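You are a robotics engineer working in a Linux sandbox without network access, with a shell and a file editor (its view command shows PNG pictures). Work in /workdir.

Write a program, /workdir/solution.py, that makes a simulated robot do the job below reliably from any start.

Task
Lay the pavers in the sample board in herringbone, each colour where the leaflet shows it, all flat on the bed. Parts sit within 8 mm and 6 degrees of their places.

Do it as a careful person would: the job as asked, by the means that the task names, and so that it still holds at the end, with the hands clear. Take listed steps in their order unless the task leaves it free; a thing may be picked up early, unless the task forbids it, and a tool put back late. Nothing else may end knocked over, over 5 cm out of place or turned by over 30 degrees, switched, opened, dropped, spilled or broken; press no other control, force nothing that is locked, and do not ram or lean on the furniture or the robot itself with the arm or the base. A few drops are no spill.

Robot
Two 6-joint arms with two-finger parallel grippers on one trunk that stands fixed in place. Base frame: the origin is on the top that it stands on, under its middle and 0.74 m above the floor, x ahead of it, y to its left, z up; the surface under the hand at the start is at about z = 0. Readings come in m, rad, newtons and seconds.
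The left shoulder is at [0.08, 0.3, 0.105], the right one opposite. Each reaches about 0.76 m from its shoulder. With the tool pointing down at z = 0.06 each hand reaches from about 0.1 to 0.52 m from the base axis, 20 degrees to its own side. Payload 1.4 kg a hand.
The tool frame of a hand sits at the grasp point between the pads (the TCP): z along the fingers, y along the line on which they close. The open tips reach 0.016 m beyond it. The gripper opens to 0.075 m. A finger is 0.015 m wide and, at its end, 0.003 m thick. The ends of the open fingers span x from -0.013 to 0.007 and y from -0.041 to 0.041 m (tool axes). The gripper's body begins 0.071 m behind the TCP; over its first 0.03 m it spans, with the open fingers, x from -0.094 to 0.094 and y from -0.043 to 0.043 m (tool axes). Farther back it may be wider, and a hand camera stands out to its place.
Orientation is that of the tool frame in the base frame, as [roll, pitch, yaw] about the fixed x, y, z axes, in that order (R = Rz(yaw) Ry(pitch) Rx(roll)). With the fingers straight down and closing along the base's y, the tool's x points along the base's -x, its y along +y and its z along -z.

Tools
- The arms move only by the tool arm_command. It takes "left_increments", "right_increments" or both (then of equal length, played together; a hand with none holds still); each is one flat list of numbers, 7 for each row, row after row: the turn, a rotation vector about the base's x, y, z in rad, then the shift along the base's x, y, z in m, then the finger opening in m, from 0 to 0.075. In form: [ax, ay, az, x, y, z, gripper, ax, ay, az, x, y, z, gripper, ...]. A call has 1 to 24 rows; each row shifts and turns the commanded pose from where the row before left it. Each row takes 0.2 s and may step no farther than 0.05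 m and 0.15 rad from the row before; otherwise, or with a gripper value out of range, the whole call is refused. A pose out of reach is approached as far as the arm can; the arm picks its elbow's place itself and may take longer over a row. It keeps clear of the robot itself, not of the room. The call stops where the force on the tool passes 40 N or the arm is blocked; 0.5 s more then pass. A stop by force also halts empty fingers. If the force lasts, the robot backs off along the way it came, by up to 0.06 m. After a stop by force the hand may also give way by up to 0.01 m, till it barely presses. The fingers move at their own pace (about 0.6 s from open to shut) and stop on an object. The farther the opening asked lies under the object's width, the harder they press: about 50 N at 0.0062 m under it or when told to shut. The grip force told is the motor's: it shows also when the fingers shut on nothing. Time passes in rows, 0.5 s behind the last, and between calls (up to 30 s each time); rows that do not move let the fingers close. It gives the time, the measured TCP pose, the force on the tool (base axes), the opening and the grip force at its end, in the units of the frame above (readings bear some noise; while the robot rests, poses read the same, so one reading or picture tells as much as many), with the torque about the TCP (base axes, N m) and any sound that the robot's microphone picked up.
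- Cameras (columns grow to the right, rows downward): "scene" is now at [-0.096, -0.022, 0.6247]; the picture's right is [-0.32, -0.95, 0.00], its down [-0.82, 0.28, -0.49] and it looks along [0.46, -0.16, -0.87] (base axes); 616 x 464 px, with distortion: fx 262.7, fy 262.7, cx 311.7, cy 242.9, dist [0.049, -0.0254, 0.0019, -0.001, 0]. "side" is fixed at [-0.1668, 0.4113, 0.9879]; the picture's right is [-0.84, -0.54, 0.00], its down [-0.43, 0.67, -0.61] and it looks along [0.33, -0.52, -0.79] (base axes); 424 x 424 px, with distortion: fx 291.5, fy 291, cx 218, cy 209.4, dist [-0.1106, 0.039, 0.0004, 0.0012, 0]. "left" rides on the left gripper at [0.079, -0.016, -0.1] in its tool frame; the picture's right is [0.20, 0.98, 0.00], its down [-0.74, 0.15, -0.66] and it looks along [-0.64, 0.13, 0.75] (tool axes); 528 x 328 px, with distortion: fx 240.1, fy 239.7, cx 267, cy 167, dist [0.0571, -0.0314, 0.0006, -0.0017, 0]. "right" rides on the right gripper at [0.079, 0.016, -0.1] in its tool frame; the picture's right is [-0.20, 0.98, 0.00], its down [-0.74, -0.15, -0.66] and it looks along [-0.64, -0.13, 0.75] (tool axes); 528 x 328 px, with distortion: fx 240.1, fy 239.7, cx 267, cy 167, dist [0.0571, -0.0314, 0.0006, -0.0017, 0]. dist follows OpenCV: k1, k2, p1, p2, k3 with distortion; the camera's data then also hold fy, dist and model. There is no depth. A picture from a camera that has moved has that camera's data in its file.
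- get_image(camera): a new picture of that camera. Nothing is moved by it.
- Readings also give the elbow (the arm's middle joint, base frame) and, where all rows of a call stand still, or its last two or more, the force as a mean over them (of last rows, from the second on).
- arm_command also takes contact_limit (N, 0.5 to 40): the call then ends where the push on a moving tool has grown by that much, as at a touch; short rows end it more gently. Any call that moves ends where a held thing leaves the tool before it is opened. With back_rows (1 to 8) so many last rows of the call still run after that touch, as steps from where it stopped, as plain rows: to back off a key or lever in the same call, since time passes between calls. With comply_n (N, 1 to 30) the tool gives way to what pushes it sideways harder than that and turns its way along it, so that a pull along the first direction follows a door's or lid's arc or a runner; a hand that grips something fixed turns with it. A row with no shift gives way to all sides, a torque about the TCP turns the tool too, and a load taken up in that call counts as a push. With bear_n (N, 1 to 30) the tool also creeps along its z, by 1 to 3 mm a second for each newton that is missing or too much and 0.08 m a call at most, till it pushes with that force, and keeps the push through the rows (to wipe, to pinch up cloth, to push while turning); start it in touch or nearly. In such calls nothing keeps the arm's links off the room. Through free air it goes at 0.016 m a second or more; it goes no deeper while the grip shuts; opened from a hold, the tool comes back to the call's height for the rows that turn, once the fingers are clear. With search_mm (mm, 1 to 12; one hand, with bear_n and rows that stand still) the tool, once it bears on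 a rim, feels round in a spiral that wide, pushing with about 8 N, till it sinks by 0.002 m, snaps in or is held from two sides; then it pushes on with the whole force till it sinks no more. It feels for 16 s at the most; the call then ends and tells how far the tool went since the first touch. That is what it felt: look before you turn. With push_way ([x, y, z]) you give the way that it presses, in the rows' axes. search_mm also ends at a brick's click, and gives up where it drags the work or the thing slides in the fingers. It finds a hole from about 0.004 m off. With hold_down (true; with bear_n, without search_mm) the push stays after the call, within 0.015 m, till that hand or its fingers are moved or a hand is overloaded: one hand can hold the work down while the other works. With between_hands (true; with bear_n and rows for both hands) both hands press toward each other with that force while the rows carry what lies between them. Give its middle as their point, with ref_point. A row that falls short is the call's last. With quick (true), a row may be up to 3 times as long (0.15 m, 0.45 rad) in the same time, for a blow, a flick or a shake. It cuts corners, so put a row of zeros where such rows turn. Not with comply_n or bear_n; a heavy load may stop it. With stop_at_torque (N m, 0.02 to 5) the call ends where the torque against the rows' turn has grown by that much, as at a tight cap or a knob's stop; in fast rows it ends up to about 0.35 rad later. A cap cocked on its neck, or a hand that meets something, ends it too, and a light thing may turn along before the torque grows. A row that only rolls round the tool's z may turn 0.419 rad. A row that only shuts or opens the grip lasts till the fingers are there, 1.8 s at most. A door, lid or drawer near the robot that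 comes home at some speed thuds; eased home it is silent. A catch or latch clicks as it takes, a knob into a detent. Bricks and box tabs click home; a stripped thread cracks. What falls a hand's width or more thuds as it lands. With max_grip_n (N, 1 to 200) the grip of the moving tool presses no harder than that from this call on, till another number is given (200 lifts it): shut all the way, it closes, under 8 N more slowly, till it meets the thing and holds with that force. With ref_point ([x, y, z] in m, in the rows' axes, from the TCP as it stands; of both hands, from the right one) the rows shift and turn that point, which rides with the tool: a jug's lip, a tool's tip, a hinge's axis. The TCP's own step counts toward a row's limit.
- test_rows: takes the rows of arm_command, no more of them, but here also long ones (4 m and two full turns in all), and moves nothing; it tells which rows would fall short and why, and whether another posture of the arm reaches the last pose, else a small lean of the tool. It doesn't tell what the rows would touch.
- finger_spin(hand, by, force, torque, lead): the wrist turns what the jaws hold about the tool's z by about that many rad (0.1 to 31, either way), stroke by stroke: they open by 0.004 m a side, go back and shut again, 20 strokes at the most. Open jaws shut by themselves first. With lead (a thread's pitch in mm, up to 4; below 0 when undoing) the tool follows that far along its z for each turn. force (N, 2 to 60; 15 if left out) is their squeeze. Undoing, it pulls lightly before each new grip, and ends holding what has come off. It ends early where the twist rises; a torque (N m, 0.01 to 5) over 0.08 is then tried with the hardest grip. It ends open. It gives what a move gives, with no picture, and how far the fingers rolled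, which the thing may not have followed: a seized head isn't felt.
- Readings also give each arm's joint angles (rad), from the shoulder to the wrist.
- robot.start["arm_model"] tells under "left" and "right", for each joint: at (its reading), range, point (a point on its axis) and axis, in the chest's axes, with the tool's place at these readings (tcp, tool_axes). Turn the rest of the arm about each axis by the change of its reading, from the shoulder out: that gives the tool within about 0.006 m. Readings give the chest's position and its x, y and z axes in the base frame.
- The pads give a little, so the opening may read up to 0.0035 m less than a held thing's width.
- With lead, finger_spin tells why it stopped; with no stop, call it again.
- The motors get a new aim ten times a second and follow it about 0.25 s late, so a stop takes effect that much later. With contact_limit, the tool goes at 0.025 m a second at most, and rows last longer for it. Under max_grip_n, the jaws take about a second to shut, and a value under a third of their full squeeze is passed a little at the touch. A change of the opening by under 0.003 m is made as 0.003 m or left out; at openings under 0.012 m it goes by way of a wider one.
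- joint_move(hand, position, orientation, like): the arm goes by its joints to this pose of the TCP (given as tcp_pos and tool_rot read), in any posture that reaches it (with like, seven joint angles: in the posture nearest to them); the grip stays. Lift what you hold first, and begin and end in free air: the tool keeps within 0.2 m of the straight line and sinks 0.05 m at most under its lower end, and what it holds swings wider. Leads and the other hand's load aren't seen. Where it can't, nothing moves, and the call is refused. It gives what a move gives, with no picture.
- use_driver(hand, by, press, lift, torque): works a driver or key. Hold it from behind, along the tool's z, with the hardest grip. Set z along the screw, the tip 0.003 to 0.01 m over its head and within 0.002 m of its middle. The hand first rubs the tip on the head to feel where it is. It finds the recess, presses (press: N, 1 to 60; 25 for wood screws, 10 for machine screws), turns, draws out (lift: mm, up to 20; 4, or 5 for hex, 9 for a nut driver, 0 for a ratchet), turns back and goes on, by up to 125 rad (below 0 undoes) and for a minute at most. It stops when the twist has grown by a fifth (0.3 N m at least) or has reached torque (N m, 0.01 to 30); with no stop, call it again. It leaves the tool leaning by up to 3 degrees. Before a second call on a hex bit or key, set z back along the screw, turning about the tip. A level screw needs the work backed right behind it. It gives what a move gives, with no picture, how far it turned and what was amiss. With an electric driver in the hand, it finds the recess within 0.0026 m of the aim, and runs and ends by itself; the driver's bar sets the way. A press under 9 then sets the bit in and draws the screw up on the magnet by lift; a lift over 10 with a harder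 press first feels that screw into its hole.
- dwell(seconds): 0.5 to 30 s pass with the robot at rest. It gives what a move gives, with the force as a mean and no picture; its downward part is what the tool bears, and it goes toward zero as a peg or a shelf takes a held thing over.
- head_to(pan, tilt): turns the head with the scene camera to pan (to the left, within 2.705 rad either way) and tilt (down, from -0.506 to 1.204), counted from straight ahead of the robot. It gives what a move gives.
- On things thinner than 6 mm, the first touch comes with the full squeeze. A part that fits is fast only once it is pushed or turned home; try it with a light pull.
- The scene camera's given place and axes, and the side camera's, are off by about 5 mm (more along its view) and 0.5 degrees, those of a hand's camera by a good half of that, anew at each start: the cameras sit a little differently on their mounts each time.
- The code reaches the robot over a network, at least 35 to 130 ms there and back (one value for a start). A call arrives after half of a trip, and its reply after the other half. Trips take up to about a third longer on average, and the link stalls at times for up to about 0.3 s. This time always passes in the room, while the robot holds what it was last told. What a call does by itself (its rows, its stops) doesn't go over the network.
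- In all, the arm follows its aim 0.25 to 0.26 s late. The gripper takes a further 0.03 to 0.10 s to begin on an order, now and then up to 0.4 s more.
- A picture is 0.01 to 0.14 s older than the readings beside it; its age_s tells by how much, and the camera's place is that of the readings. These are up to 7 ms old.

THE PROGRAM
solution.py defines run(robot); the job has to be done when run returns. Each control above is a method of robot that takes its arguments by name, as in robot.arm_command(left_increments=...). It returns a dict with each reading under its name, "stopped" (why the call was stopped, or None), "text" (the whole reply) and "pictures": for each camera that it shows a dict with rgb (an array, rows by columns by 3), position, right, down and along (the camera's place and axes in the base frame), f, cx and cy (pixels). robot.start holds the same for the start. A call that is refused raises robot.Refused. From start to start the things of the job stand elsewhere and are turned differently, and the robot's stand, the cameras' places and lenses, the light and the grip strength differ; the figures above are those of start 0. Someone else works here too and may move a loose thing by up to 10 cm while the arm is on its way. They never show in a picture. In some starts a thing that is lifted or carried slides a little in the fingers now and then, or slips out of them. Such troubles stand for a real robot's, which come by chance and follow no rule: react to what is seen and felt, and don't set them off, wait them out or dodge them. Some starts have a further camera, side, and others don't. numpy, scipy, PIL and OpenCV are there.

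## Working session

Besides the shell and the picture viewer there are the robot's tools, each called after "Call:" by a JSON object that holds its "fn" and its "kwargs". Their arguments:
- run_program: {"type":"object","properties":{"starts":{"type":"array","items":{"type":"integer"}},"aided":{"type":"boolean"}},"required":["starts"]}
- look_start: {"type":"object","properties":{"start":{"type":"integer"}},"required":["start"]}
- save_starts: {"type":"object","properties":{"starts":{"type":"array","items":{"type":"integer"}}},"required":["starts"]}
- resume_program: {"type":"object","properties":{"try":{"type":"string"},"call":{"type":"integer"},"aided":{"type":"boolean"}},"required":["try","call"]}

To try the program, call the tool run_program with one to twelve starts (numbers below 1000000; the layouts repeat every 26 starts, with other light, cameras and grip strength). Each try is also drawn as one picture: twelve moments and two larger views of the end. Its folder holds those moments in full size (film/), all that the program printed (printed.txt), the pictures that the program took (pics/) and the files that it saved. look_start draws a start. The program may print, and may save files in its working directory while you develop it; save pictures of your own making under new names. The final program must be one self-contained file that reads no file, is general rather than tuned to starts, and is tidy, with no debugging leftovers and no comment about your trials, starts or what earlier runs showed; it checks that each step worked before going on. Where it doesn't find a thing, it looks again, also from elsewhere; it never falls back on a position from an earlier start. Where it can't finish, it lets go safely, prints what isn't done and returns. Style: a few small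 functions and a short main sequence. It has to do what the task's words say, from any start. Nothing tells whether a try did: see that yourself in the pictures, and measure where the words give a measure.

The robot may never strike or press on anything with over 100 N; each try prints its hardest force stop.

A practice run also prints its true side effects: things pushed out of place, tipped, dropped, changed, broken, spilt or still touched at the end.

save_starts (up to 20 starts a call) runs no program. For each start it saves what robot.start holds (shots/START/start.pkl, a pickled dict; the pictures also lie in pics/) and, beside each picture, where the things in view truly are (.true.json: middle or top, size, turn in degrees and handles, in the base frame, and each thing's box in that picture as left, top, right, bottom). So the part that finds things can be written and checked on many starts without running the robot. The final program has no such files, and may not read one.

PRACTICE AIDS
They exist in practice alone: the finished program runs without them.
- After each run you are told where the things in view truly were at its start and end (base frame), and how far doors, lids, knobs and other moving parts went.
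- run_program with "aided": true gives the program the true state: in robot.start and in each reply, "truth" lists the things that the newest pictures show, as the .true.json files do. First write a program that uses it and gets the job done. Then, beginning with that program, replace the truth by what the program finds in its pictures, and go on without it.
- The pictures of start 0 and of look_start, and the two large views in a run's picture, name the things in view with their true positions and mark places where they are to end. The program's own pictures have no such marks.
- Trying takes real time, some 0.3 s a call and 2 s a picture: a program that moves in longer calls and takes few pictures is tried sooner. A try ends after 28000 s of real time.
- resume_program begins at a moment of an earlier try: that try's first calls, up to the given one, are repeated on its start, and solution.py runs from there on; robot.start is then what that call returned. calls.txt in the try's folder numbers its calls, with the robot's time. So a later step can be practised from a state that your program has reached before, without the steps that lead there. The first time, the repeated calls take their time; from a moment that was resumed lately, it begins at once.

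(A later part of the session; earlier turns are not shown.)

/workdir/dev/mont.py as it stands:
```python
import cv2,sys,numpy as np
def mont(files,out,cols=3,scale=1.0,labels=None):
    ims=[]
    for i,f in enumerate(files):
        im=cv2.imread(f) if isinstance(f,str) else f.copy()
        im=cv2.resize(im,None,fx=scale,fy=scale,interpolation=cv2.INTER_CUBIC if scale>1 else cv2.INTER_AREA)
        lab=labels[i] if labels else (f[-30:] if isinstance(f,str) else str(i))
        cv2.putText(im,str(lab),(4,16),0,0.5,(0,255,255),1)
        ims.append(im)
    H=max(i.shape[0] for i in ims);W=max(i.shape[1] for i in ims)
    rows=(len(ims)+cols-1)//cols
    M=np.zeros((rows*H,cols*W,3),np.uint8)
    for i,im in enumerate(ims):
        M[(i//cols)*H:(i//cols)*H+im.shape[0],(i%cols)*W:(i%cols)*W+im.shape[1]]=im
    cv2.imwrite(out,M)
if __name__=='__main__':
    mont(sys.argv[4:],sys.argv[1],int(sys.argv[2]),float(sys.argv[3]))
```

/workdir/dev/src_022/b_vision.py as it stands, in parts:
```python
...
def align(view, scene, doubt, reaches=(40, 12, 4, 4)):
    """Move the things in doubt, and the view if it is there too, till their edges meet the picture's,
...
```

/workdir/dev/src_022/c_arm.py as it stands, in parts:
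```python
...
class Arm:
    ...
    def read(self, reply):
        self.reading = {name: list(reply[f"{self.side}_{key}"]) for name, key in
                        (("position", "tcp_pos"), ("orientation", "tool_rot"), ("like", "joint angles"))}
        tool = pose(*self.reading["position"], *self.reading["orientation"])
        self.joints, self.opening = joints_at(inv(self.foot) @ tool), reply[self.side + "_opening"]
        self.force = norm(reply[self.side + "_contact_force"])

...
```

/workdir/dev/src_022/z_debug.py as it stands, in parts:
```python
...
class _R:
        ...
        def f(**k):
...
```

View /tmp/a.png

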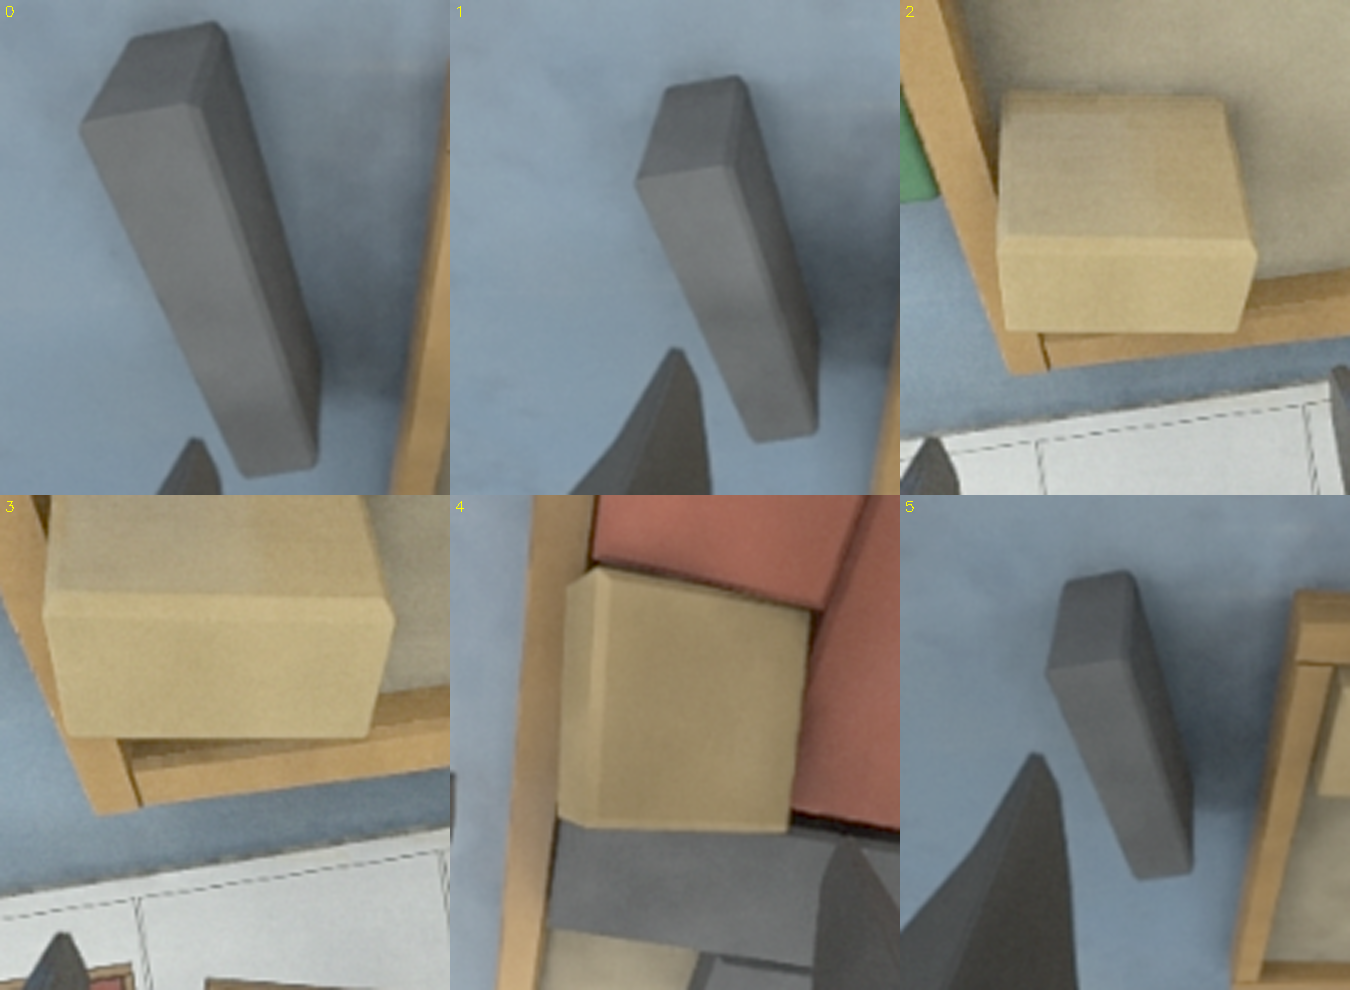

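```bash
cd /workdir && cat dev/lib.py | head -30; cat > dev/g0.py <<'E'
exec(open('dev/lib.py').read())
import re,glob
D=[]
for d in sorted(glob.glob('runs/02[1-3]_*'))+['runs/018_start13']:
    T=open(d+'/trace.txt').read().split('\n');F={}
    for l in T:
        m=re.match(r'\s*(\d+)\s+\S+ fallen (\S+) (\w+)\((.*?)\) tilt (\d+) true\((.*?),tilt (\d+)\) ?(\S*)',l)
        if m and int(m[1]) not in F and float(m[8] or 0)==0: F[int(m[1])]=m
    if not F: continue
    L=pickle.load(open(d+'/log.pkl','rb'));A=pickle.load(open(d+'/align.pkl','rb'));seen=set()
    for a in A:
        n=a['n']
        if n in F and a['cam'] is None and n not in seen and a['args']==((4,4),):
            seen.add(n);m=F[n];tr=np.array(m[6].split(','),float);est=np.array(m[4].split(','),float)
            if norm(tr[:2]-est[:2])>.06: continue
            if tr[2]<.015 and (len(D)%8 or n>1100): continue
            c=sorted(f for f in glob.glob(d+'/clear*.png') if int(f[-8:-4])<n)[-1]
            D.append(dict(d=d[5:],n=n,pic=list(L[n][2]['pictures'].values())[0],a=a,kind=m[3],true=tr,tilt=int(m[7]),fit=float(m[2]),est=est,etilt=int(m[5]),clear=cv2.imread(c,0)[::-1,::-1]>0))
pickle.dump(D,open('/tmp/fallen.pkl','wb'));print(len(D))
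for i,e in enumerate(D): print(i,e['d'],e['n'],e['kind'],'tilt',e['tilt'],e['etilt'],'z %.3f'%e['true'][2],'fit',e['fit'],'err %.0f'%(norm(e['true'][:3]-e['est'][:3])*1e3),end=' || ' if i%2==0 else '\n')
E
python dev/g0.py
```

```text
import sys,pickle,glob,time;sys.path.insert(0,'/workdir/dev')
for _f in sorted(glob.glob('/workdir/src/[a-y]_*.py')): exec(compile(open(_f).read(),_f,'exec'))
from mont import mont
from truth import truth,start
np.set_printoptions(precision=1,suppress=True,linewidth=200,formatter={'float':lambda v:'%5.1f'%v})
def overlay(view,scene,things=None,scale=2,mask=False):
    im=view.rgb.astype(np.uint8)[...,::-1].copy()
    if mask: im[view.usable==0]=im[view.usable==0]//2+np.uint8([60,0,0])
    im=cv2.resize(im,None,fx=scale,fy=scale,interpolation=cv2.INTER_CUBIC)
    if scene:
      for p in visible_edges(view,scene,things or scene)[2]: cv2.circle(im,tuple(np.round(((p+.5)*scale-.5)*4).astype(int)),4,(0,255,0),-1,cv2.LINE_AA,2)
    return im
def true_board(T):
    t=[t for t in T if t['name']=='sample board'][0];return pose(*t['centre'][:2],yaw=np.radians(t['yaw']))@pose(y=-.0165)
113
0 021_start0 36 buff tilt 0 0 z 0.013 fit 0.58 err 2 || 1 021_start12 766 buff tilt 0 0 z 0.025 fit 0.85 err 10
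2 021_start12 795 buff tilt 0 0 z 0.025 fit 0.72 err 10 || 3 021_start19 230 dark tilt 0 0 z 0.025 fit 0.83 err 1
4 021_start19 252 dark tilt 0 0 z 0.025 fit 0.89 err 0 || 5 021_start19 278 dark tilt 0 5 z 0.025 fit 0.54 err 5
6 021_start19 282 dark tilt 0 8 z 0.025 fit 0.58 err 7 || 7 021_start19 299 dark tilt 0 0 z 0.025 fit 0.69 err 9
8 021_start19 320 dark tilt 0 0 z 0.025 fit 0.79 err 2 || 9 021_start19 572 red tilt 17 15 z 0.026 fit 0.9 err 1
10 021_start21 716 dark tilt 0 0 z 0.025 fit 0.79 err 3 || 11 023_start14 53 buff tilt 180 0 z 0.025 fit 0.8 err 6
12 023_start14 225 dark tilt 0 0 z 0.025 fit 0.87 err 6 || 13 023_start14 247 dark tilt 0 0 z 0.025 fit 0.87 err 4
14 023_start14 280 buff tilt 0 0 z 0.050 fit 0.87 err 6 || 15 023_start14 380 red tilt 18 22 z 0.031 fit 0.8 err 5
16 023_start14 685 dark tilt 0 0 z 0.013 fit 0.71 err 4 || 17 023_start14 720 dark tilt 0 0 z 0.025 fit 0.78 err 4
18 023_start14 782 dark tilt 34 35 z 0.043 fit 0.69 err 5 || 19 023_start14 1001 red tilt 23 27 z 0.039 fit 0.71 err 7
20 023_start14 1029 red tilt 8 9 z 0.032 fit 0.76 err 6 || 21 023_start14 1057 red tilt 0 0 z 0.025 fit 0.76 err 7
22 023_start15 51 buff tilt 0 0 z 0.025 fit 0.85 err 4 || 23 023_start15 73 buff tilt 0 0 z 0.025 fit 0.68 err 6
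24 023_start15 96 buff tilt 0 0 z 0.025 fit 0.76 err 6 || 25 023_start15 250 buff tilt 0 25 z 0.025 fit 0.59 err 9
26 023_start15 268 buff tilt 0 0 z 0.025 fit 0.87 err 6 || 27 023_start15 398 red tilt 18 18 z 0.039 fit 0.87 err 5
28 023_start15 420 red tilt 0 0 z 0.025 fit 0.78 err 5 || 29 023_start15 441 red tilt 0 0 z 0.025 fit 0.86 err 6
30 023_start15 583 red tilt 0 0 z 0.025 fit 0.41 err 5 || 31 023_start15 586 red tilt 0 0 z 0.025 fit 0.49 err 5
32 023_start15 589 red tilt 0 0 z 0.025 fit 0.55 err 5 || 33 023_start15 625 dark tilt 16 15 z 0.038 fit 0.88 err 5
34 023_start15 718 dark tilt 0 0 z 0.025 fit 0.84 err 6 || 35 023_start15 840 buff tilt 0 0 z 0.025 fit 0.78 err 6
36 023_start16 186 dark tilt 8 7 z 0.032 fit 0.87 err 5 || 37 023_start16 209 dark tilt 0 0 z 0.025 fit 0.91 err 4
38 023_start16 334 red tilt 34 35 z 0.035 fit 0.84 err 5 || 39 023_start16 356 red tilt 0 0 z 0.025 fit 0.83 err 5
40 023_start16 377 red tilt 0 0 z 0.025 fit 0.87 err 5 || 41 023_start16 451 red tilt 15 15 z 0.037 fit 0.89 err 6
42 023_start16 692 dark tilt 0 0 z 0.050 fit 0.89 err 4 || 43 023_start16 799 buff tilt 35 26 z 0.041 fit 0.48 err 7
44 023_start16 802 buff tilt 35 11 z 0.041 fit 0.33 err 7 || 45 023_start16 805 buff tilt 35 7 z 0.041 fit 0.4 err 7
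46 023_start22 103 dark tilt 0 0 z 0.025 fit 0.84 err 4 || 47 023_start22 273 red tilt 15 15 z 0.037 fit 0.85 err 4
48 023_start22 410 dark tilt 21 20 z 0.032 fit 0.7 err 5 || 49 023_start22 678 dark tilt 0 0 z 0.025 fit 0.75 err 5
50 023_start22 1056 red tilt 0 0 z 0.050 fit 0.89 err 3 || 51 023_start24 93 dark tilt 0 0 z 0.039 fit 0.84 err 10
52 023_start24 266 red tilt 0 0 z 0.025 fit 0.77 err 7 || 53 023_start24 288 red tilt 0 0 z 0.025 fit 0.88 err 7
54 023_start24 366 dark tilt 0 0 z 0.039 fit 0.85 err 5 || 55 023_start24 389 dark tilt 0 12 z 0.025 fit 0.75 err 7
56 023_start24 531 dark tilt 0 0 z 0.025 fit 0.88 err 8 || 57 023_start3 55 buff tilt 90 0 z 0.037 fit 0.0 err 54
58 023_start3 59 buff tilt 90 18 z 0.037 fit 0.37 err 8 || 59 023_start3 62 buff tilt 90 12 z 0.037 fit 0.28 err 7
60 023_start3 898 dark tilt 16 0 z 0.026 fit 0.44 err 16 || 61 023_start3 1388 dark tilt 22 24 z 0.030 fit 0.71 err 9
62 023_start3 1410 dark tilt 27 22 z 0.033 fit 0.57 err 11 || 63 023_start4 51 buff tilt 48 41 z 0.033 fit 0.45 err 7
64 023_start4 55 buff tilt 48 42 z 0.033 fit 0.49 err 8 || 65 023_start4 58 buff tilt 48 48 z 0.033 fit 0.67 err 8
66 023_start4 147 dark tilt 0 0 z 0.025 fit 0.87 err 6 || 67 023_start4 599 dark tilt 0 0 z 0.025 fit 0.87 err 8
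68 023_start4 620 dark tilt 0 0 z 0.025 fit 0.91 err 7 || 69 023_start4 865 buff tilt 0 0 z 0.025 fit 0.72 err 9
70 023_start4 888 buff tilt 0 0 z 0.025 fit 0.69 err 9 || 71 023_start7 99 dark tilt 90 0 z 0.025 fit 0.32 err 21
72 023_start7 102 dark tilt 90 0 z 0.025 fit 0.34 err 20 || 73 023_start7 105 dark tilt 90 0 z 0.025 fit 0.33 err 26
74 023_start7 344 red tilt 0 0 z 0.050 fit 0.86 err 12 || 75 023_start7 417 dark tilt 0 0 z 0.025 fit 0.9 err 13
76 023_start7 558 red tilt 0 17 z 0.025 fit 0.65 err 12 || 77 023_start7 644 dark tilt 25 27 z 0.044 fit 0.7 err 11
78 023_start7 666 dark tilt 0 0 z 0.025 fit 0.89 err 12 || 79 023_start7 865 dark tilt 90 0 z 0.025 fit 0.32 err 36
80 023_start7 868 dark tilt 90 0 z 0.025 fit 0.38 err 45 || 81 023_start7 870 dark tilt 90 0 z 0.025 fit 0.34 err 41
82 023_start7 975 dark tilt 90 0 z 0.025 fit 0.26 err 22 || 83 023_start7 979 dark tilt 90 0 z 0.025 fit 0.3 err 23
84 023_start7 982 dark tilt 90 0 z 0.025 fit 0.29 err 25 || 85 023_start7 1195 dark tilt 90 0 z 0.025 fit 0.46 err 29
86 023_start7 1199 dark tilt 90 0 z 0.025 fit 0.43 err 27 || 87 023_start7 1202 dark tilt 90 0 z 0.025 fit 0.64 err 29
88 023_start7 1214 dark tilt 90 0 z 0.025 fit 0.38 err 29 || 89 023_start7 1218 dark tilt 90 0 z 0.025 fit 0.36 err 29
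90 023_start7 1221 dark tilt 90 0 z 0.025 fit 0.51 err 29 || 91 023_start7 1434 dark tilt 90 0 z 0.025 fit 0.41 err 33
92 023_start7 1438 dark tilt 90 0 z 0.025 fit 0.46 err 38 || 93 023_start7 1441 dark tilt 90 0 z 0.025 fit 0.34 err 40
94 023_start7 1547 dark tilt 90 0 z 0.025 fit 0.44 err 24 || 95 023_start7 1551 dark tilt 90 0 z 0.025 fit 0.38 err 26
96 023_start7 1554 dark tilt 90 0 z 0.025 fit 0.27 err 23 || 97 023_start7 1663 dark tilt 90 0 z 0.025 fit 0.48 err 25
98 023_start7 1667 dark tilt 90 0 z 0.025 fit 0.56 err 19 || 99 023_start7 1681 dark tilt 90 0 z 0.025 fit 0.33 err 31
100 023_start7 1685 dark tilt 90 0 z 0.025 fit 0.49 err 38 || 101 023_start7 1688 dark tilt 90 0 z 0.025 fit 0.38 err 33
102 023_start7 1909 dark tilt 90 0 z 0.025 fit 0.29 err 16 || 103 023_start7 1912 dark tilt 90 0 z 0.025 fit 0.42 err 12
104 023_start7 1915 dark tilt 90 0 z 0.025 fit 0.52 err 12 || 105 023_start7 2129 dark tilt 90 0 z 0.025 fit 0.4 err 20
106 023_start7 2132 dark tilt 90 0 z 0.025 fit 0.39 err 28 || 107 023_start7 2135 dark tilt 90 0 z 0.025 fit 0.39 err 29
108 023_start7 2241 dark tilt 90 0 z 0.025 fit 0.44 err 21 || 109 023_start7 2245 dark tilt 90 0 z 0.025 fit 0.33 err 18
110 023_start7 2248 dark tilt 90 0 z 0.025 fit 0.3 err 16 || 111 018_start13 841 buff tilt 169 10 z 0.031 fit 0.82 err 3
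112 018_start13 912 red tilt 0 0 z 0.013 fit 0.75 err 3 || 
```

```bash
cd /workdir; ls src dev runs | head -100; wc -l src/*.py; cat src/a_base.py
```

```text
dev:
ed.py
exp1.py
exp10.py
exp2.py
exp3.py
exp4.py
exp5.py
exp6.py
exp7.py
exp8.py
exp9.py
exp_common.py
f1.py
g0.py
kin.py
lib.py
mk.sh
mont.py
mot.py
pics.py
replay.py
replay2.py
score.py
solution_013.py
src_013
src_018
src_021
src_022
t1.py
t10.py
t11.py
t12.py
t13.py
t2.py
t3.py
t4.py
t5.py
t6.py
t7.py
t8.py
t9.py
truth.py
u1.py
u2.py
u3.py
v1.py
v10.py
v11.py
v12.py
v13.py
v14.py
v2.py
v3.py
v4.py
v5.py
v6.py
v7.py
v8.py
v9.py
vis.py
w1.py
w2.py
w3.py
w4.py
w5.py
w6.py
w7.py
w8.py
x1.py
x2.py
x3.py
x4.py
x5.py
x6.py
y1.py
y2.py
y3.py
y4.py

runs:
003_start19
004_start19
005_start19
006_start11
006_start23
006_start9
007_start19
008_start19
009_start19
010_start19
011_start19
012_start19
013_start0
013_start13
013_start19
013_start24
013_start5
013_start7
014_start0
   86 src/a_base.py
  292 src/b_vision.py
  299 src/c_arm.py
  150 src/d_world.py
  196 src/e_plan.py
  350 src/f_steps.py
  100 src/z_debug.py
 1473 total
"""Lay the pavers in the sample board in herringbone, in the order of the leaflet.

The head camera finds the board and the pavers. Each paver is gripped by its top edge and steered
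by the hand camera, which fits box models to the edges in its pictures. Units: m and rad.
"""
from contextlib import suppress
from itertools import product

import cv2
import numpy as np
from numpy.linalg import inv, norm
from scipy import ndimage
from scipy.linalg import block_diag
from scipy.spatial import ConvexHull
from scipy.spatial.transform import Rotation

# ---------------------------------------------------------------- the job

WIDTH, THICK, CHAMFER, PITCH = 0.05, 0.025, 0.003, 0.052
LENGTH = {"red": 0.102, "dark": 0.102, "buff": 0.05}
INNER, RIM, RIM_TOP, BED = np.array([0.156, 0.104]), 0.013, 0.026, 0.012
LAID_TOP = BED + THICK

# The leaflet's steps, seen with the board's label on top: colour, column and row of the middle.
# Dark pavers stand upright in that view. The last two numbers move a paver by so many mm to the
# right and up, closer to those before it, which leaves room for the ones that go in between.
PATTERN = [
    ("buff", 0, 0, -0.5, 0.3), ("dark", 0, 1.5, -0.5, 1.3), ("dark", 1, 0.5, -1.7, 0.3),
    ("buff", 2, 0, -2.9, 0.3), ("red", 3.5, 0, -3.5, 0.3), ("red", 2.5, 1, -2.9, 1.3),
    ("dark", 5, 0.5, 0.5, 0.3), ("red", 1.5, 2, -1.7, 2.0), ("red", 0.5, 3, -0.5, 0.7),
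    ("dark", 4, 1.5, 1.0, 1.3), ("dark", 3, 2.5, 0.7, 0.7), ("buff", 2, 3, 0.0, 0.7),
    ("buff", 5, 2, 0.3, 1.3), ("red", 4.5, 3, 0.0, 0.7),
]


class GiveUp(Exception):
    """The job cannot go on."""


class Slipped(Exception):
    """The held paver has left the fingers."""


# ---------------------------------------------------------------- poses (4 x 4 matrices)

def twist(step):
    """The pose of a shift and a rotation vector, six numbers."""
    place = np.eye(4)
    place[:3, 3] = step[:3]
    place[:3, :3] = cv2.Rodrigues(np.array(step[3:], float))[0]
    return place


def untwist(place):
    return np.r_[place[:3, 3], Rotation.from_matrix(place[:3, :3]).as_rotvec()]


def pose(x=0.0, y=0.0, z=0.0, roll=0.0, pitch=0.0, yaw=0.0):
    cr, cp, cy, sr, sp, sy = *np.cos([roll, pitch, yaw]), *np.sin([roll, pitch, yaw])
    return np.array([[cy * cp, cy * sp * sr - sy * cr, cy * sp * cr + sy * sr, x],
                     [sy * cp, sy * sp * sr + cy * cr, sy * sp * cr - cy * sr, y],
                     [-sp, cp * sr, cp * cr, z], [0, 0, 0, 1]])


def apply(place, points):
    return np.asarray(points) @ place[:3, :3].T + place[:3, 3]


def yaw_of(place):
    return np.arctan2(place[1, 0], place[0, 0])


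def flat(place, height):
    """The pose of a paver that lies level at this height, over the same spot."""
    return pose(*place[:2, 3], height + THICK / 2, yaw=yaw_of(place))


def planar(shift, turn):
    """The doubt (the root of a covariance) about the pose of a thing that lies flat."""
    return np.diag([shift, shift, 0, 0, 0, turn])


def spatial(shift, turn):
    return np.diag(np.repeat([shift, turn], 3))
```

```bash
cd /workdir; cat src/b_vision.py
```

```text
# ---------------------------------------------------------------- things and pictures

# Lightness and two hues (see tones), each less that of the table.
TONES = {"table": (0, 0, 0), "sand": (0.02, 0.41, 0.79), "wood": (-0.04, 0.66, 1.27),
         "green": (-0.2, -0.49, 0.45), "red": (-0.13, 1.19, 1.12), "dark": (-0.13, 0.24, 0.31),
         "buff": (0.06, 0.51, 1.09), "white": (0.28, 0.24, 0.35)}
CORNERS = np.array([[x, y, z] for x in (-1, 1) for y in (-1, 1) for z in (-1, 1)], float)
EDGES = [(i, j) for i in range(8) for j in range(i) if i ^ j in (1, 2, 4)]
SIDE_SHADE, JOINT_SHADE = 0.16, np.array([-0.24, 0.07, 0.09])


def tones(rgb):
    """Colours as lightness and two hues; light and colour cast only add a constant to them."""
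    return np.log(rgb + 8) @ np.float32([[0.133, 1.5, 0.75], [0.133, -1.5, 0.75], [0.133, 0, -1.5]])


def sample(image, pixels):
    flat = pixels.reshape(-1, pixels.shape[-2], 2).astype(np.float32)
    found = cv2.remap(image, flat, None, cv2.INTER_LINEAR)
    return found.reshape(pixels.shape[:-1] + image.shape[2:])


class Thing:
    """A rigid thing made of boxes, each with its middle, half size, colour and side shade."""

    def __init__(self, kind, place, half, boxes):
        self.kind, self.place, self.half, self.boxes = kind, place, np.array(half), boxes
        points, ways = [], []
        for middle, size, _, _ in boxes:
            for a, b in (middle + CORNERS * size)[EDGES,]:
                count = max(int(norm(b - a) / 0.003), 1)
                points += list(a + np.outer(np.arange(count) + 0.5, b - a) / count)
                ways += [(b - a) / count] * count
        self.points, self.ways = np.array(points), np.array(ways)
        self.doubt = planar(0, 0)

    def corners(self):
        return apply(self.place, CORNERS * self.half)


def new_paver(kind, place):
    half = np.array([LENGTH[kind], WIDTH, THICK]) / 2
    body = ([0, 0, -CHAMFER / 2], half - [0, 0, CHAMFER / 2], kind, SIDE_SHADE)
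    crown = ([0, 0, half[2] - CHAMFER / 2], [*half[:2] - CHAMFER, CHAMFER / 2], kind, 0)
    return Thing(kind, place, half, [body, crown])


def new_board(place):
    """The board, with its origin on the table under its middle and y toward its label."""
    (a, b), z = INNER, RIM_TOP / 2
    boxes = [([0, s * (b + RIM / 2), z], [a + RIM, RIM / 2, z], "wood", SIDE_SHADE) for s in (1, -1)]
    boxes += [([s * (a + RIM / 2), 0, z], [RIM / 2, b, z], "wood", SIDE_SHADE) for s in (1, -1)]
    boxes += [([0, 0, BED / 2], [a, b, BED / 2], "sand", 0),
              ([0, b + RIM + 0.0163, 0.0113], [0.11, 0.0163, 0.0113], "green", 0)]
    return Thing("board", place, [a + RIM, b + RIM, RIM_TOP], boxes)


def gap(things, points, axes=2):
    """The least distance from each point to the things, from above or in space; below 0 inside one."""
    return np.min([(abs(apply(inv(thing.place), points) - middle) - size)[..., :axes].max(-1)
                   for thing in things for middle, size, _, _ in thing.boxes], 0)


def ground(things, points):
    """The height of what lies under each point."""
    return np.max([(thing.place[2, 3] + middle[2] + size[2])
                   * (abs(apply(inv(thing.place), points) - middle) < size)[:, :2].all(1)
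                   for thing in things for middle, size, _, _ in thing.boxes], 0)


class View:
    """A picture freed of distortion. Its camera sits at mount on a holder that is at place."""

    def __init__(self, picture):
        self.focal = np.array([picture["f"], picture.get("fy", picture["f"])])
        self.centre = np.array([picture["cx"], picture["cy"]])
        lens = np.vstack([np.c_[np.diag(self.focal), self.centre], [0, 0, 1]])
        size = picture["rgb"].shape[1::-1]
        dist = np.array(picture.get("dist", np.zeros(5)), float)
        source, _ = cv2.initUndistortRectifyMap(lens, dist, None, lens, size, cv2.CV_32FC2)
        self.rgb = cv2.remap(np.float32(picture["rgb"]), source, None, cv2.INTER_CUBIC).clip(0, 255)
        self.usable = np.uint8(((source > 1) & (source < np.subtract(size, 2))).all(2))
        axes = Rotation.from_matrix(np.c_[picture["right"], picture["down"], picture["along"]])
        self.place, self.mount = twist([*picture["position"], *axes.as_rotvec()]), np.eye(4)

    def camera(self):
        return self.place @ self.mount

    def project(self, points):
        local = apply(inv(self.camera()), points)
        return local[..., :2] / np.maximum(local[..., 2:], 0.003) * self.focal + self.centre

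    def paint(self, image, points, value):
        """Fill the outline of a convex body in an image of this view's size."""
        cv2.fillConvexPoly(image, cv2.convexHull(np.int32(self.project(points).round())), value)

    def render(self, scene, pixels):
        """The depth and the tones that the scene would show at these pixels."""
        camera = self.camera()
        rays = np.c_[(pixels - self.centre) / self.focal, np.ones(len(pixels))] @ camera[:3, :3].T
        depth = camera[2, 3] / np.maximum(-rays[:, 2], 1e-3)
        tone, faces = np.zeros_like(rays), np.zeros_like(rays)
        for thing in scene:
            slow, eye = 1 / (rays @ thing.place[:3, :3] + 1e-12), apply(inv(thing.place), camera[:3, 3])
            for middle, size, colour, shade in thing.boxes:
                mid, span = (middle - eye) * slow, size * abs(slow)
                enter = (mid - span).max(1)
                hit = (enter > 0) & (enter < depth) & (enter < (mid + span).min(1))
                face = (np.eye(3)[(mid - span)[hit].argmax(1)] * -np.sign(slow[hit])) @ thing.place[:3, :3].T
                depth[hit], faces[hit] = enter[hit], face * (shade > 0)
                tone[hit] = TONES[colour] - np.outer(1 - abs(face[:, 2]), [shade, 0, 0])
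        in_joint = faces.any(1) & (gap(scene, camera[:3, 3] + rays * depth[:, None] + 0.007 * faces, 3) < 0)
        tone[in_joint] = 0.7 * tone[in_joint] + JOINT_SHADE
        return depth, tone


# ---------------------------------------------------------------- fitting models to edges

def visible_edges(view, scene, things):
    """Points on the things' visible edges: place, owner, pixel, normal, step in tone and trust.
    Shadows shift creases, so these are trusted less than outlines."""
    points = np.vstack([apply(t.place, t.points) for t in things])
    ways = np.vstack([t.ways @ t.place[:3, :3].T for t in things])
    owner = np.repeat(range(len(things)), [len(t.points) for t in things])
    pixels, depth = view.project(points), apply(inv(view.camera()), points)[:, 2]
    along = view.project(points + ways) - pixels
    length = norm(along, axis=1) + 1e-9
    inside = sample(cv2.erode(view.usable, np.ones((7, 7)), borderValue=0), pixels) > 0
    keep = inside & (depth > 0.03) & (np.diff(np.cumsum(length) // 5, prepend=0) > 0)
    normals = along[:, ::-1] * [1, -1] / length[:, None]
    points, owner, pixels, depth, normals = (a[keep] for a in (points, owner, pixels, depth, normals))
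    seen, tone = view.render(scene, np.vstack([pixels, pixels + normals, pixels - normals]))
    beyond, steps = seen.reshape(3, -1) - depth, np.subtract(*np.split(tone, 3)[1:])
    sharp = np.array([t.kind != "board" for t in things])[owner]  # the rim's shading is too soft
    keep = (beyond[0] > -0.0007) & (norm(steps[:, 1:], axis=1) + sharp * abs(steps[:, 0]) > 0.06)
    trust = np.where(beyond.max(0) > 0.025 * depth, 1, 0.3)
    return [a[keep] for a in (points, owner, pixels, normals, steps, trust)]


def edge_scores(view, pixels, normals, steps, reach):
    """Along each normal: how like the expected step the picture is, and where its edges peak."""
    offsets = np.arange(-reach - 2, reach + 2.1, 0.5)
    lines = pixels[:, None] + offsets[:, None] * normals[:, None]
    along = normals[:, None, ::-1] * [-1, 1]
    rgb = np.mean([sample(view.rgb, lines + k * along) for k in (-2, -1, 0, 1, 2)], 0)
    usable, tone = sample(view.usable, lines), tones(rgb)
    found, size = tone[:, 8:] - tone[:, :-8], norm(steps, axis=1)[:, None]
    agree = np.maximum(np.einsum("ntc,nc->nt", found, steps) / size, 0)
    score = np.minimum(agree / (0.6 * size), 1) * (agree / (norm(found, axis=2) + 1e-6)) ** 2
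    slope = norm(rgb[:, 5:-1] - rgb[:, 1:-5], axis=2)
    a, b, c = slope[:, :-2], slope[:, 1:-1], slope[:, 2:]
    peak = (b >= a) & (b > c)
    where = offsets[4:-4] + 0.25 * peak * (a - c) / np.minimum(a - 2 * b + c, -1e-6)
    return score * usable[:, 8:] * usable[:, :-8] * peak, where


def coarse_step(effect, score, reach):
    """Search at random for the step, in units of the doubt, that brings most points onto edges."""
    basis, gain, ways = np.linalg.svd(effect, full_matrices=False)
    basis, ways, gain = (basis * gain)[:, :6], ways[:6], gain[:6] / np.sqrt(len(effect)) + 1e-9
    random = np.random.default_rng(0)
    trials = random.normal(size=(4000, 6)) * 1.3
    for blur in np.geomspace(reach / 6, 1, 6):
        spread = ndimage.maximum_filter1d(score, int(4 * blur) | 1, mode="constant")
        spread = np.pad(ndimage.gaussian_filter1d(spread, blur), ((0, 0), (1, 1)))
        index = (2 * (trials @ basis.T + reach) + 1.5).astype(int).clip(0, spread.shape[1] - 1)
        value = spread[np.arange(len(spread)), index].mean(1) - 0.003 * (trials ** 2).sum(1)
        best = trials[np.argsort(-value)[:60]]
        trials = np.vstack([best, best.repeat(25, 0)
                            + random.normal(size=(1500, 6)) * np.minimum(0.5, 0.5 * blur / gain)])
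    return best[0] @ ways


def fine_step(effect, score, where, trust, done):
    """Robust least squares on the edges nearby. Gives the step, its covariance and each point's support."""
    step = np.zeros_like(done)
    for width in np.geomspace(2, 0.7, 6):
        weight = score * np.exp(-0.5 * ((where - (effect @ step)[:, None]) / width) ** 2)
        weight /= weight.sum(1, keepdims=True) + 0.08
        support, scaled = weight.sum(1), effect.T * trust / (1.5 * width) ** 2
        covariance = inv(scaled * support @ effect + np.eye(len(done)))
        step = covariance @ (scaled @ (weight * where).sum(1) - done)
    return step, covariance, support


def align(view, scene, doubt, reaches=(40, 12, 4, 4)):
    """Move the things in doubt, and the view if it is there too, till their edges meet the picture's,
    and narrow their doubts. Gives for each thing the share of its edges that the picture bears out."""
    things = [mover for mover in doubt if mover is not view]
    first, spread = [mover.place for mover in doubt], block_diag(*doubt.values())
    done = np.zeros(len(spread))
    for reach in reaches:
        points, owner, pixels, normals, steps, trust = visible_edges(view, scene, things)
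        if len(points) < 10:
            return dict.fromkeys(things, 0)
        pull = np.stack([((view.project(points + 1e-4 * axis) - pixels) * normals).sum(1) / 1e-4
                         for axis in np.eye(3)], 1)
        effect = []
        for mover in doubt:
            local = pull @ mover.place[:3, :3]
            sign = -1 if mover is view else (owner == things.index(mover))[:, None]
            effect.append(sign * np.c_[local, np.cross(apply(inv(mover.place), points), local)])
        effect = np.hstack(effect) @ spread
        score, where = edge_scores(view, pixels, normals, steps, reach)
        if reach > 5:
            step = coarse_step(effect, score, reach)
        else:
            step, covariance, support = fine_step(effect, score, where, trust, done)
        done += step
        for mover, place, change in zip(doubt, first, (spread @ done).reshape(-1, 6)):
            mover.place = place @ twist(change)
    for k, mover in enumerate(doubt):
        doubt[mover] = doubt[mover] @ np.linalg.cholesky(covariance[6 * k:6 * k + 6, 6 * k:6 * k + 6])
    return {t: support[owner == k].sum() / max((owner == k).sum(), 10) for k, t in enumerate(things)}


# ---------------------------------------------------------------- finding things on the table

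CELL = 0.004
GRID = np.stack(np.meshgrid(np.arange(-0.2, 0.85, CELL), np.arange(-0.95, 0.95, CELL), [0],
                            indexing="ij"), -1)[:, :, 0]


def colour_masks(view):
    """A mask for each colour, judged against the table, which is the bluest large area."""
    tone = tones(cv2.GaussianBlur(view.rgb, (0, 0), 0.7))
    usable = tone[view.usable > 0]
    table = np.median(usable[usable[:, 2] < np.quantile(usable[:, 2], 0.25)], 0)
    misfit = [norm((tone - table - known) * [0.75, 1, 1], axis=2) for known in TONES.values()]
    nearest = np.argmin(misfit, 0)
    return {name: np.float32(nearest == k) * view.usable for k, name in enumerate(TONES)}


def from_above(view, mask, height):
    return sample(mask, view.project(GRID + [0, 0, height]))


def band(half, yaw, inner, outer):
    """A filter that averages over what lies between two margins around a turned rectangle."""
    count = int((norm(half[:2]) + 0.03) / CELL)
    grid = np.moveaxis(np.mgrid[-count:count + 1, -count:count + 1], 0, -1) * CELL
    beyond = (abs(grid @ pose(yaw=yaw)[:2, :2]) - half[:2]).max(2)
    inside = np.float32((beyond > inner) & (beyond <= outer))
    return inside / inside.sum()


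def matches(half, layers, least):
    """Poses (x, y, yaw) of a rectangle where the weighted bands of the layers sum up best."""
    yaws = np.arange(0, np.pi, np.pi / 24)
    scores = np.array([sum(cv2.filter2D(layer, -1, sum(w * band(half, yaw, a, b) for a, b, w in bands))
                           for layer, bands in layers) for yaw in yaws])
    best, found = scores.max(0), []
    while best.max() > least and len(found) < 8:
        cell = np.unravel_index(best.argmax(), best.shape)
        found.append(pose(*GRID[cell], yaw=yaws[scores[:, cell[0], cell[1]].argmax()]))
        best[norm(GRID - GRID[cell], axis=2) < 1.6 * half[1]] = 0
    return found


def find_board(view, masks):
    """The board in this view, and how well it fits."""
    tan = from_above(view, masks["wood"] + masks["buff"] + masks["sand"], RIM_TOP)
    filled = tan + from_above(view, masks["red"] + masks["dark"], RIM_TOP)
    layers = [(tan, [(-RIM, 0, 0.7), (0.015, 0.03, -0.7)]), (filled, [(-1, 0, 0.3)])]
    for place in matches(INNER + RIM, layers, 0.55)[:1]:
        label = np.mgrid[-0.11:0.11:0.004, 0.12:0.16:0.004, 0.016:0.017].reshape(3, -1).T
        turns = [place, place @ pose(yaw=np.pi)]
        green = [sample(masks["green"], view.project(apply(turn, label))).mean() for turn in turns]
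        board = new_board(turns[np.argmax(green)])
        fit = align(view, [board], {board: planar(0.01, 0.05) + spatial(0.002, 0.005)}, (12, 4, 4))[board]
        if np.ptp(green) > 0.03:
            board.place = pose(*board.place[:2, 3], yaw=yaw_of(board.place))
            return board, fit
    return None, 0


def find_pavers(view, masks, known, doubt):
    """The pavers that lie flat on the table beside the known things, each with how well it fits."""
    table = np.maximum(*(from_above(view, masks["table"], z) for z in (0, THICK)))
    found = []
    for kind in LENGTH:
        mask = masks[kind] + (masks["wood"] + masks["sand"] if kind == "buff" else 0)
        foot = np.minimum(*(from_above(view, mask, z) for z in (0.002, THICK - CHAMFER)))
        layers = [(foot, [(-1, -0.002, 0.8), (0.004, 0.012, -0.6)]), (table, [(0.004, 0.016, 0.2)])]
        for place in matches(np.array([LENGTH[kind], WIDTH]) / 2, layers, 0.55):
            paver = new_paver(kind, flat(place, 0))
            beside = view.project(apply(paver.place, CORNERS * (paver.half + [-0.02, 0.014, 0])))
            if gap(known, place[:3, 3]) > 0.01 and sample(view.usable, beside).all():
                found.append(paver)
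    return {paver: align(view, known + found, {paver: doubt}, (4, 4))[paver] for paver in found}
```

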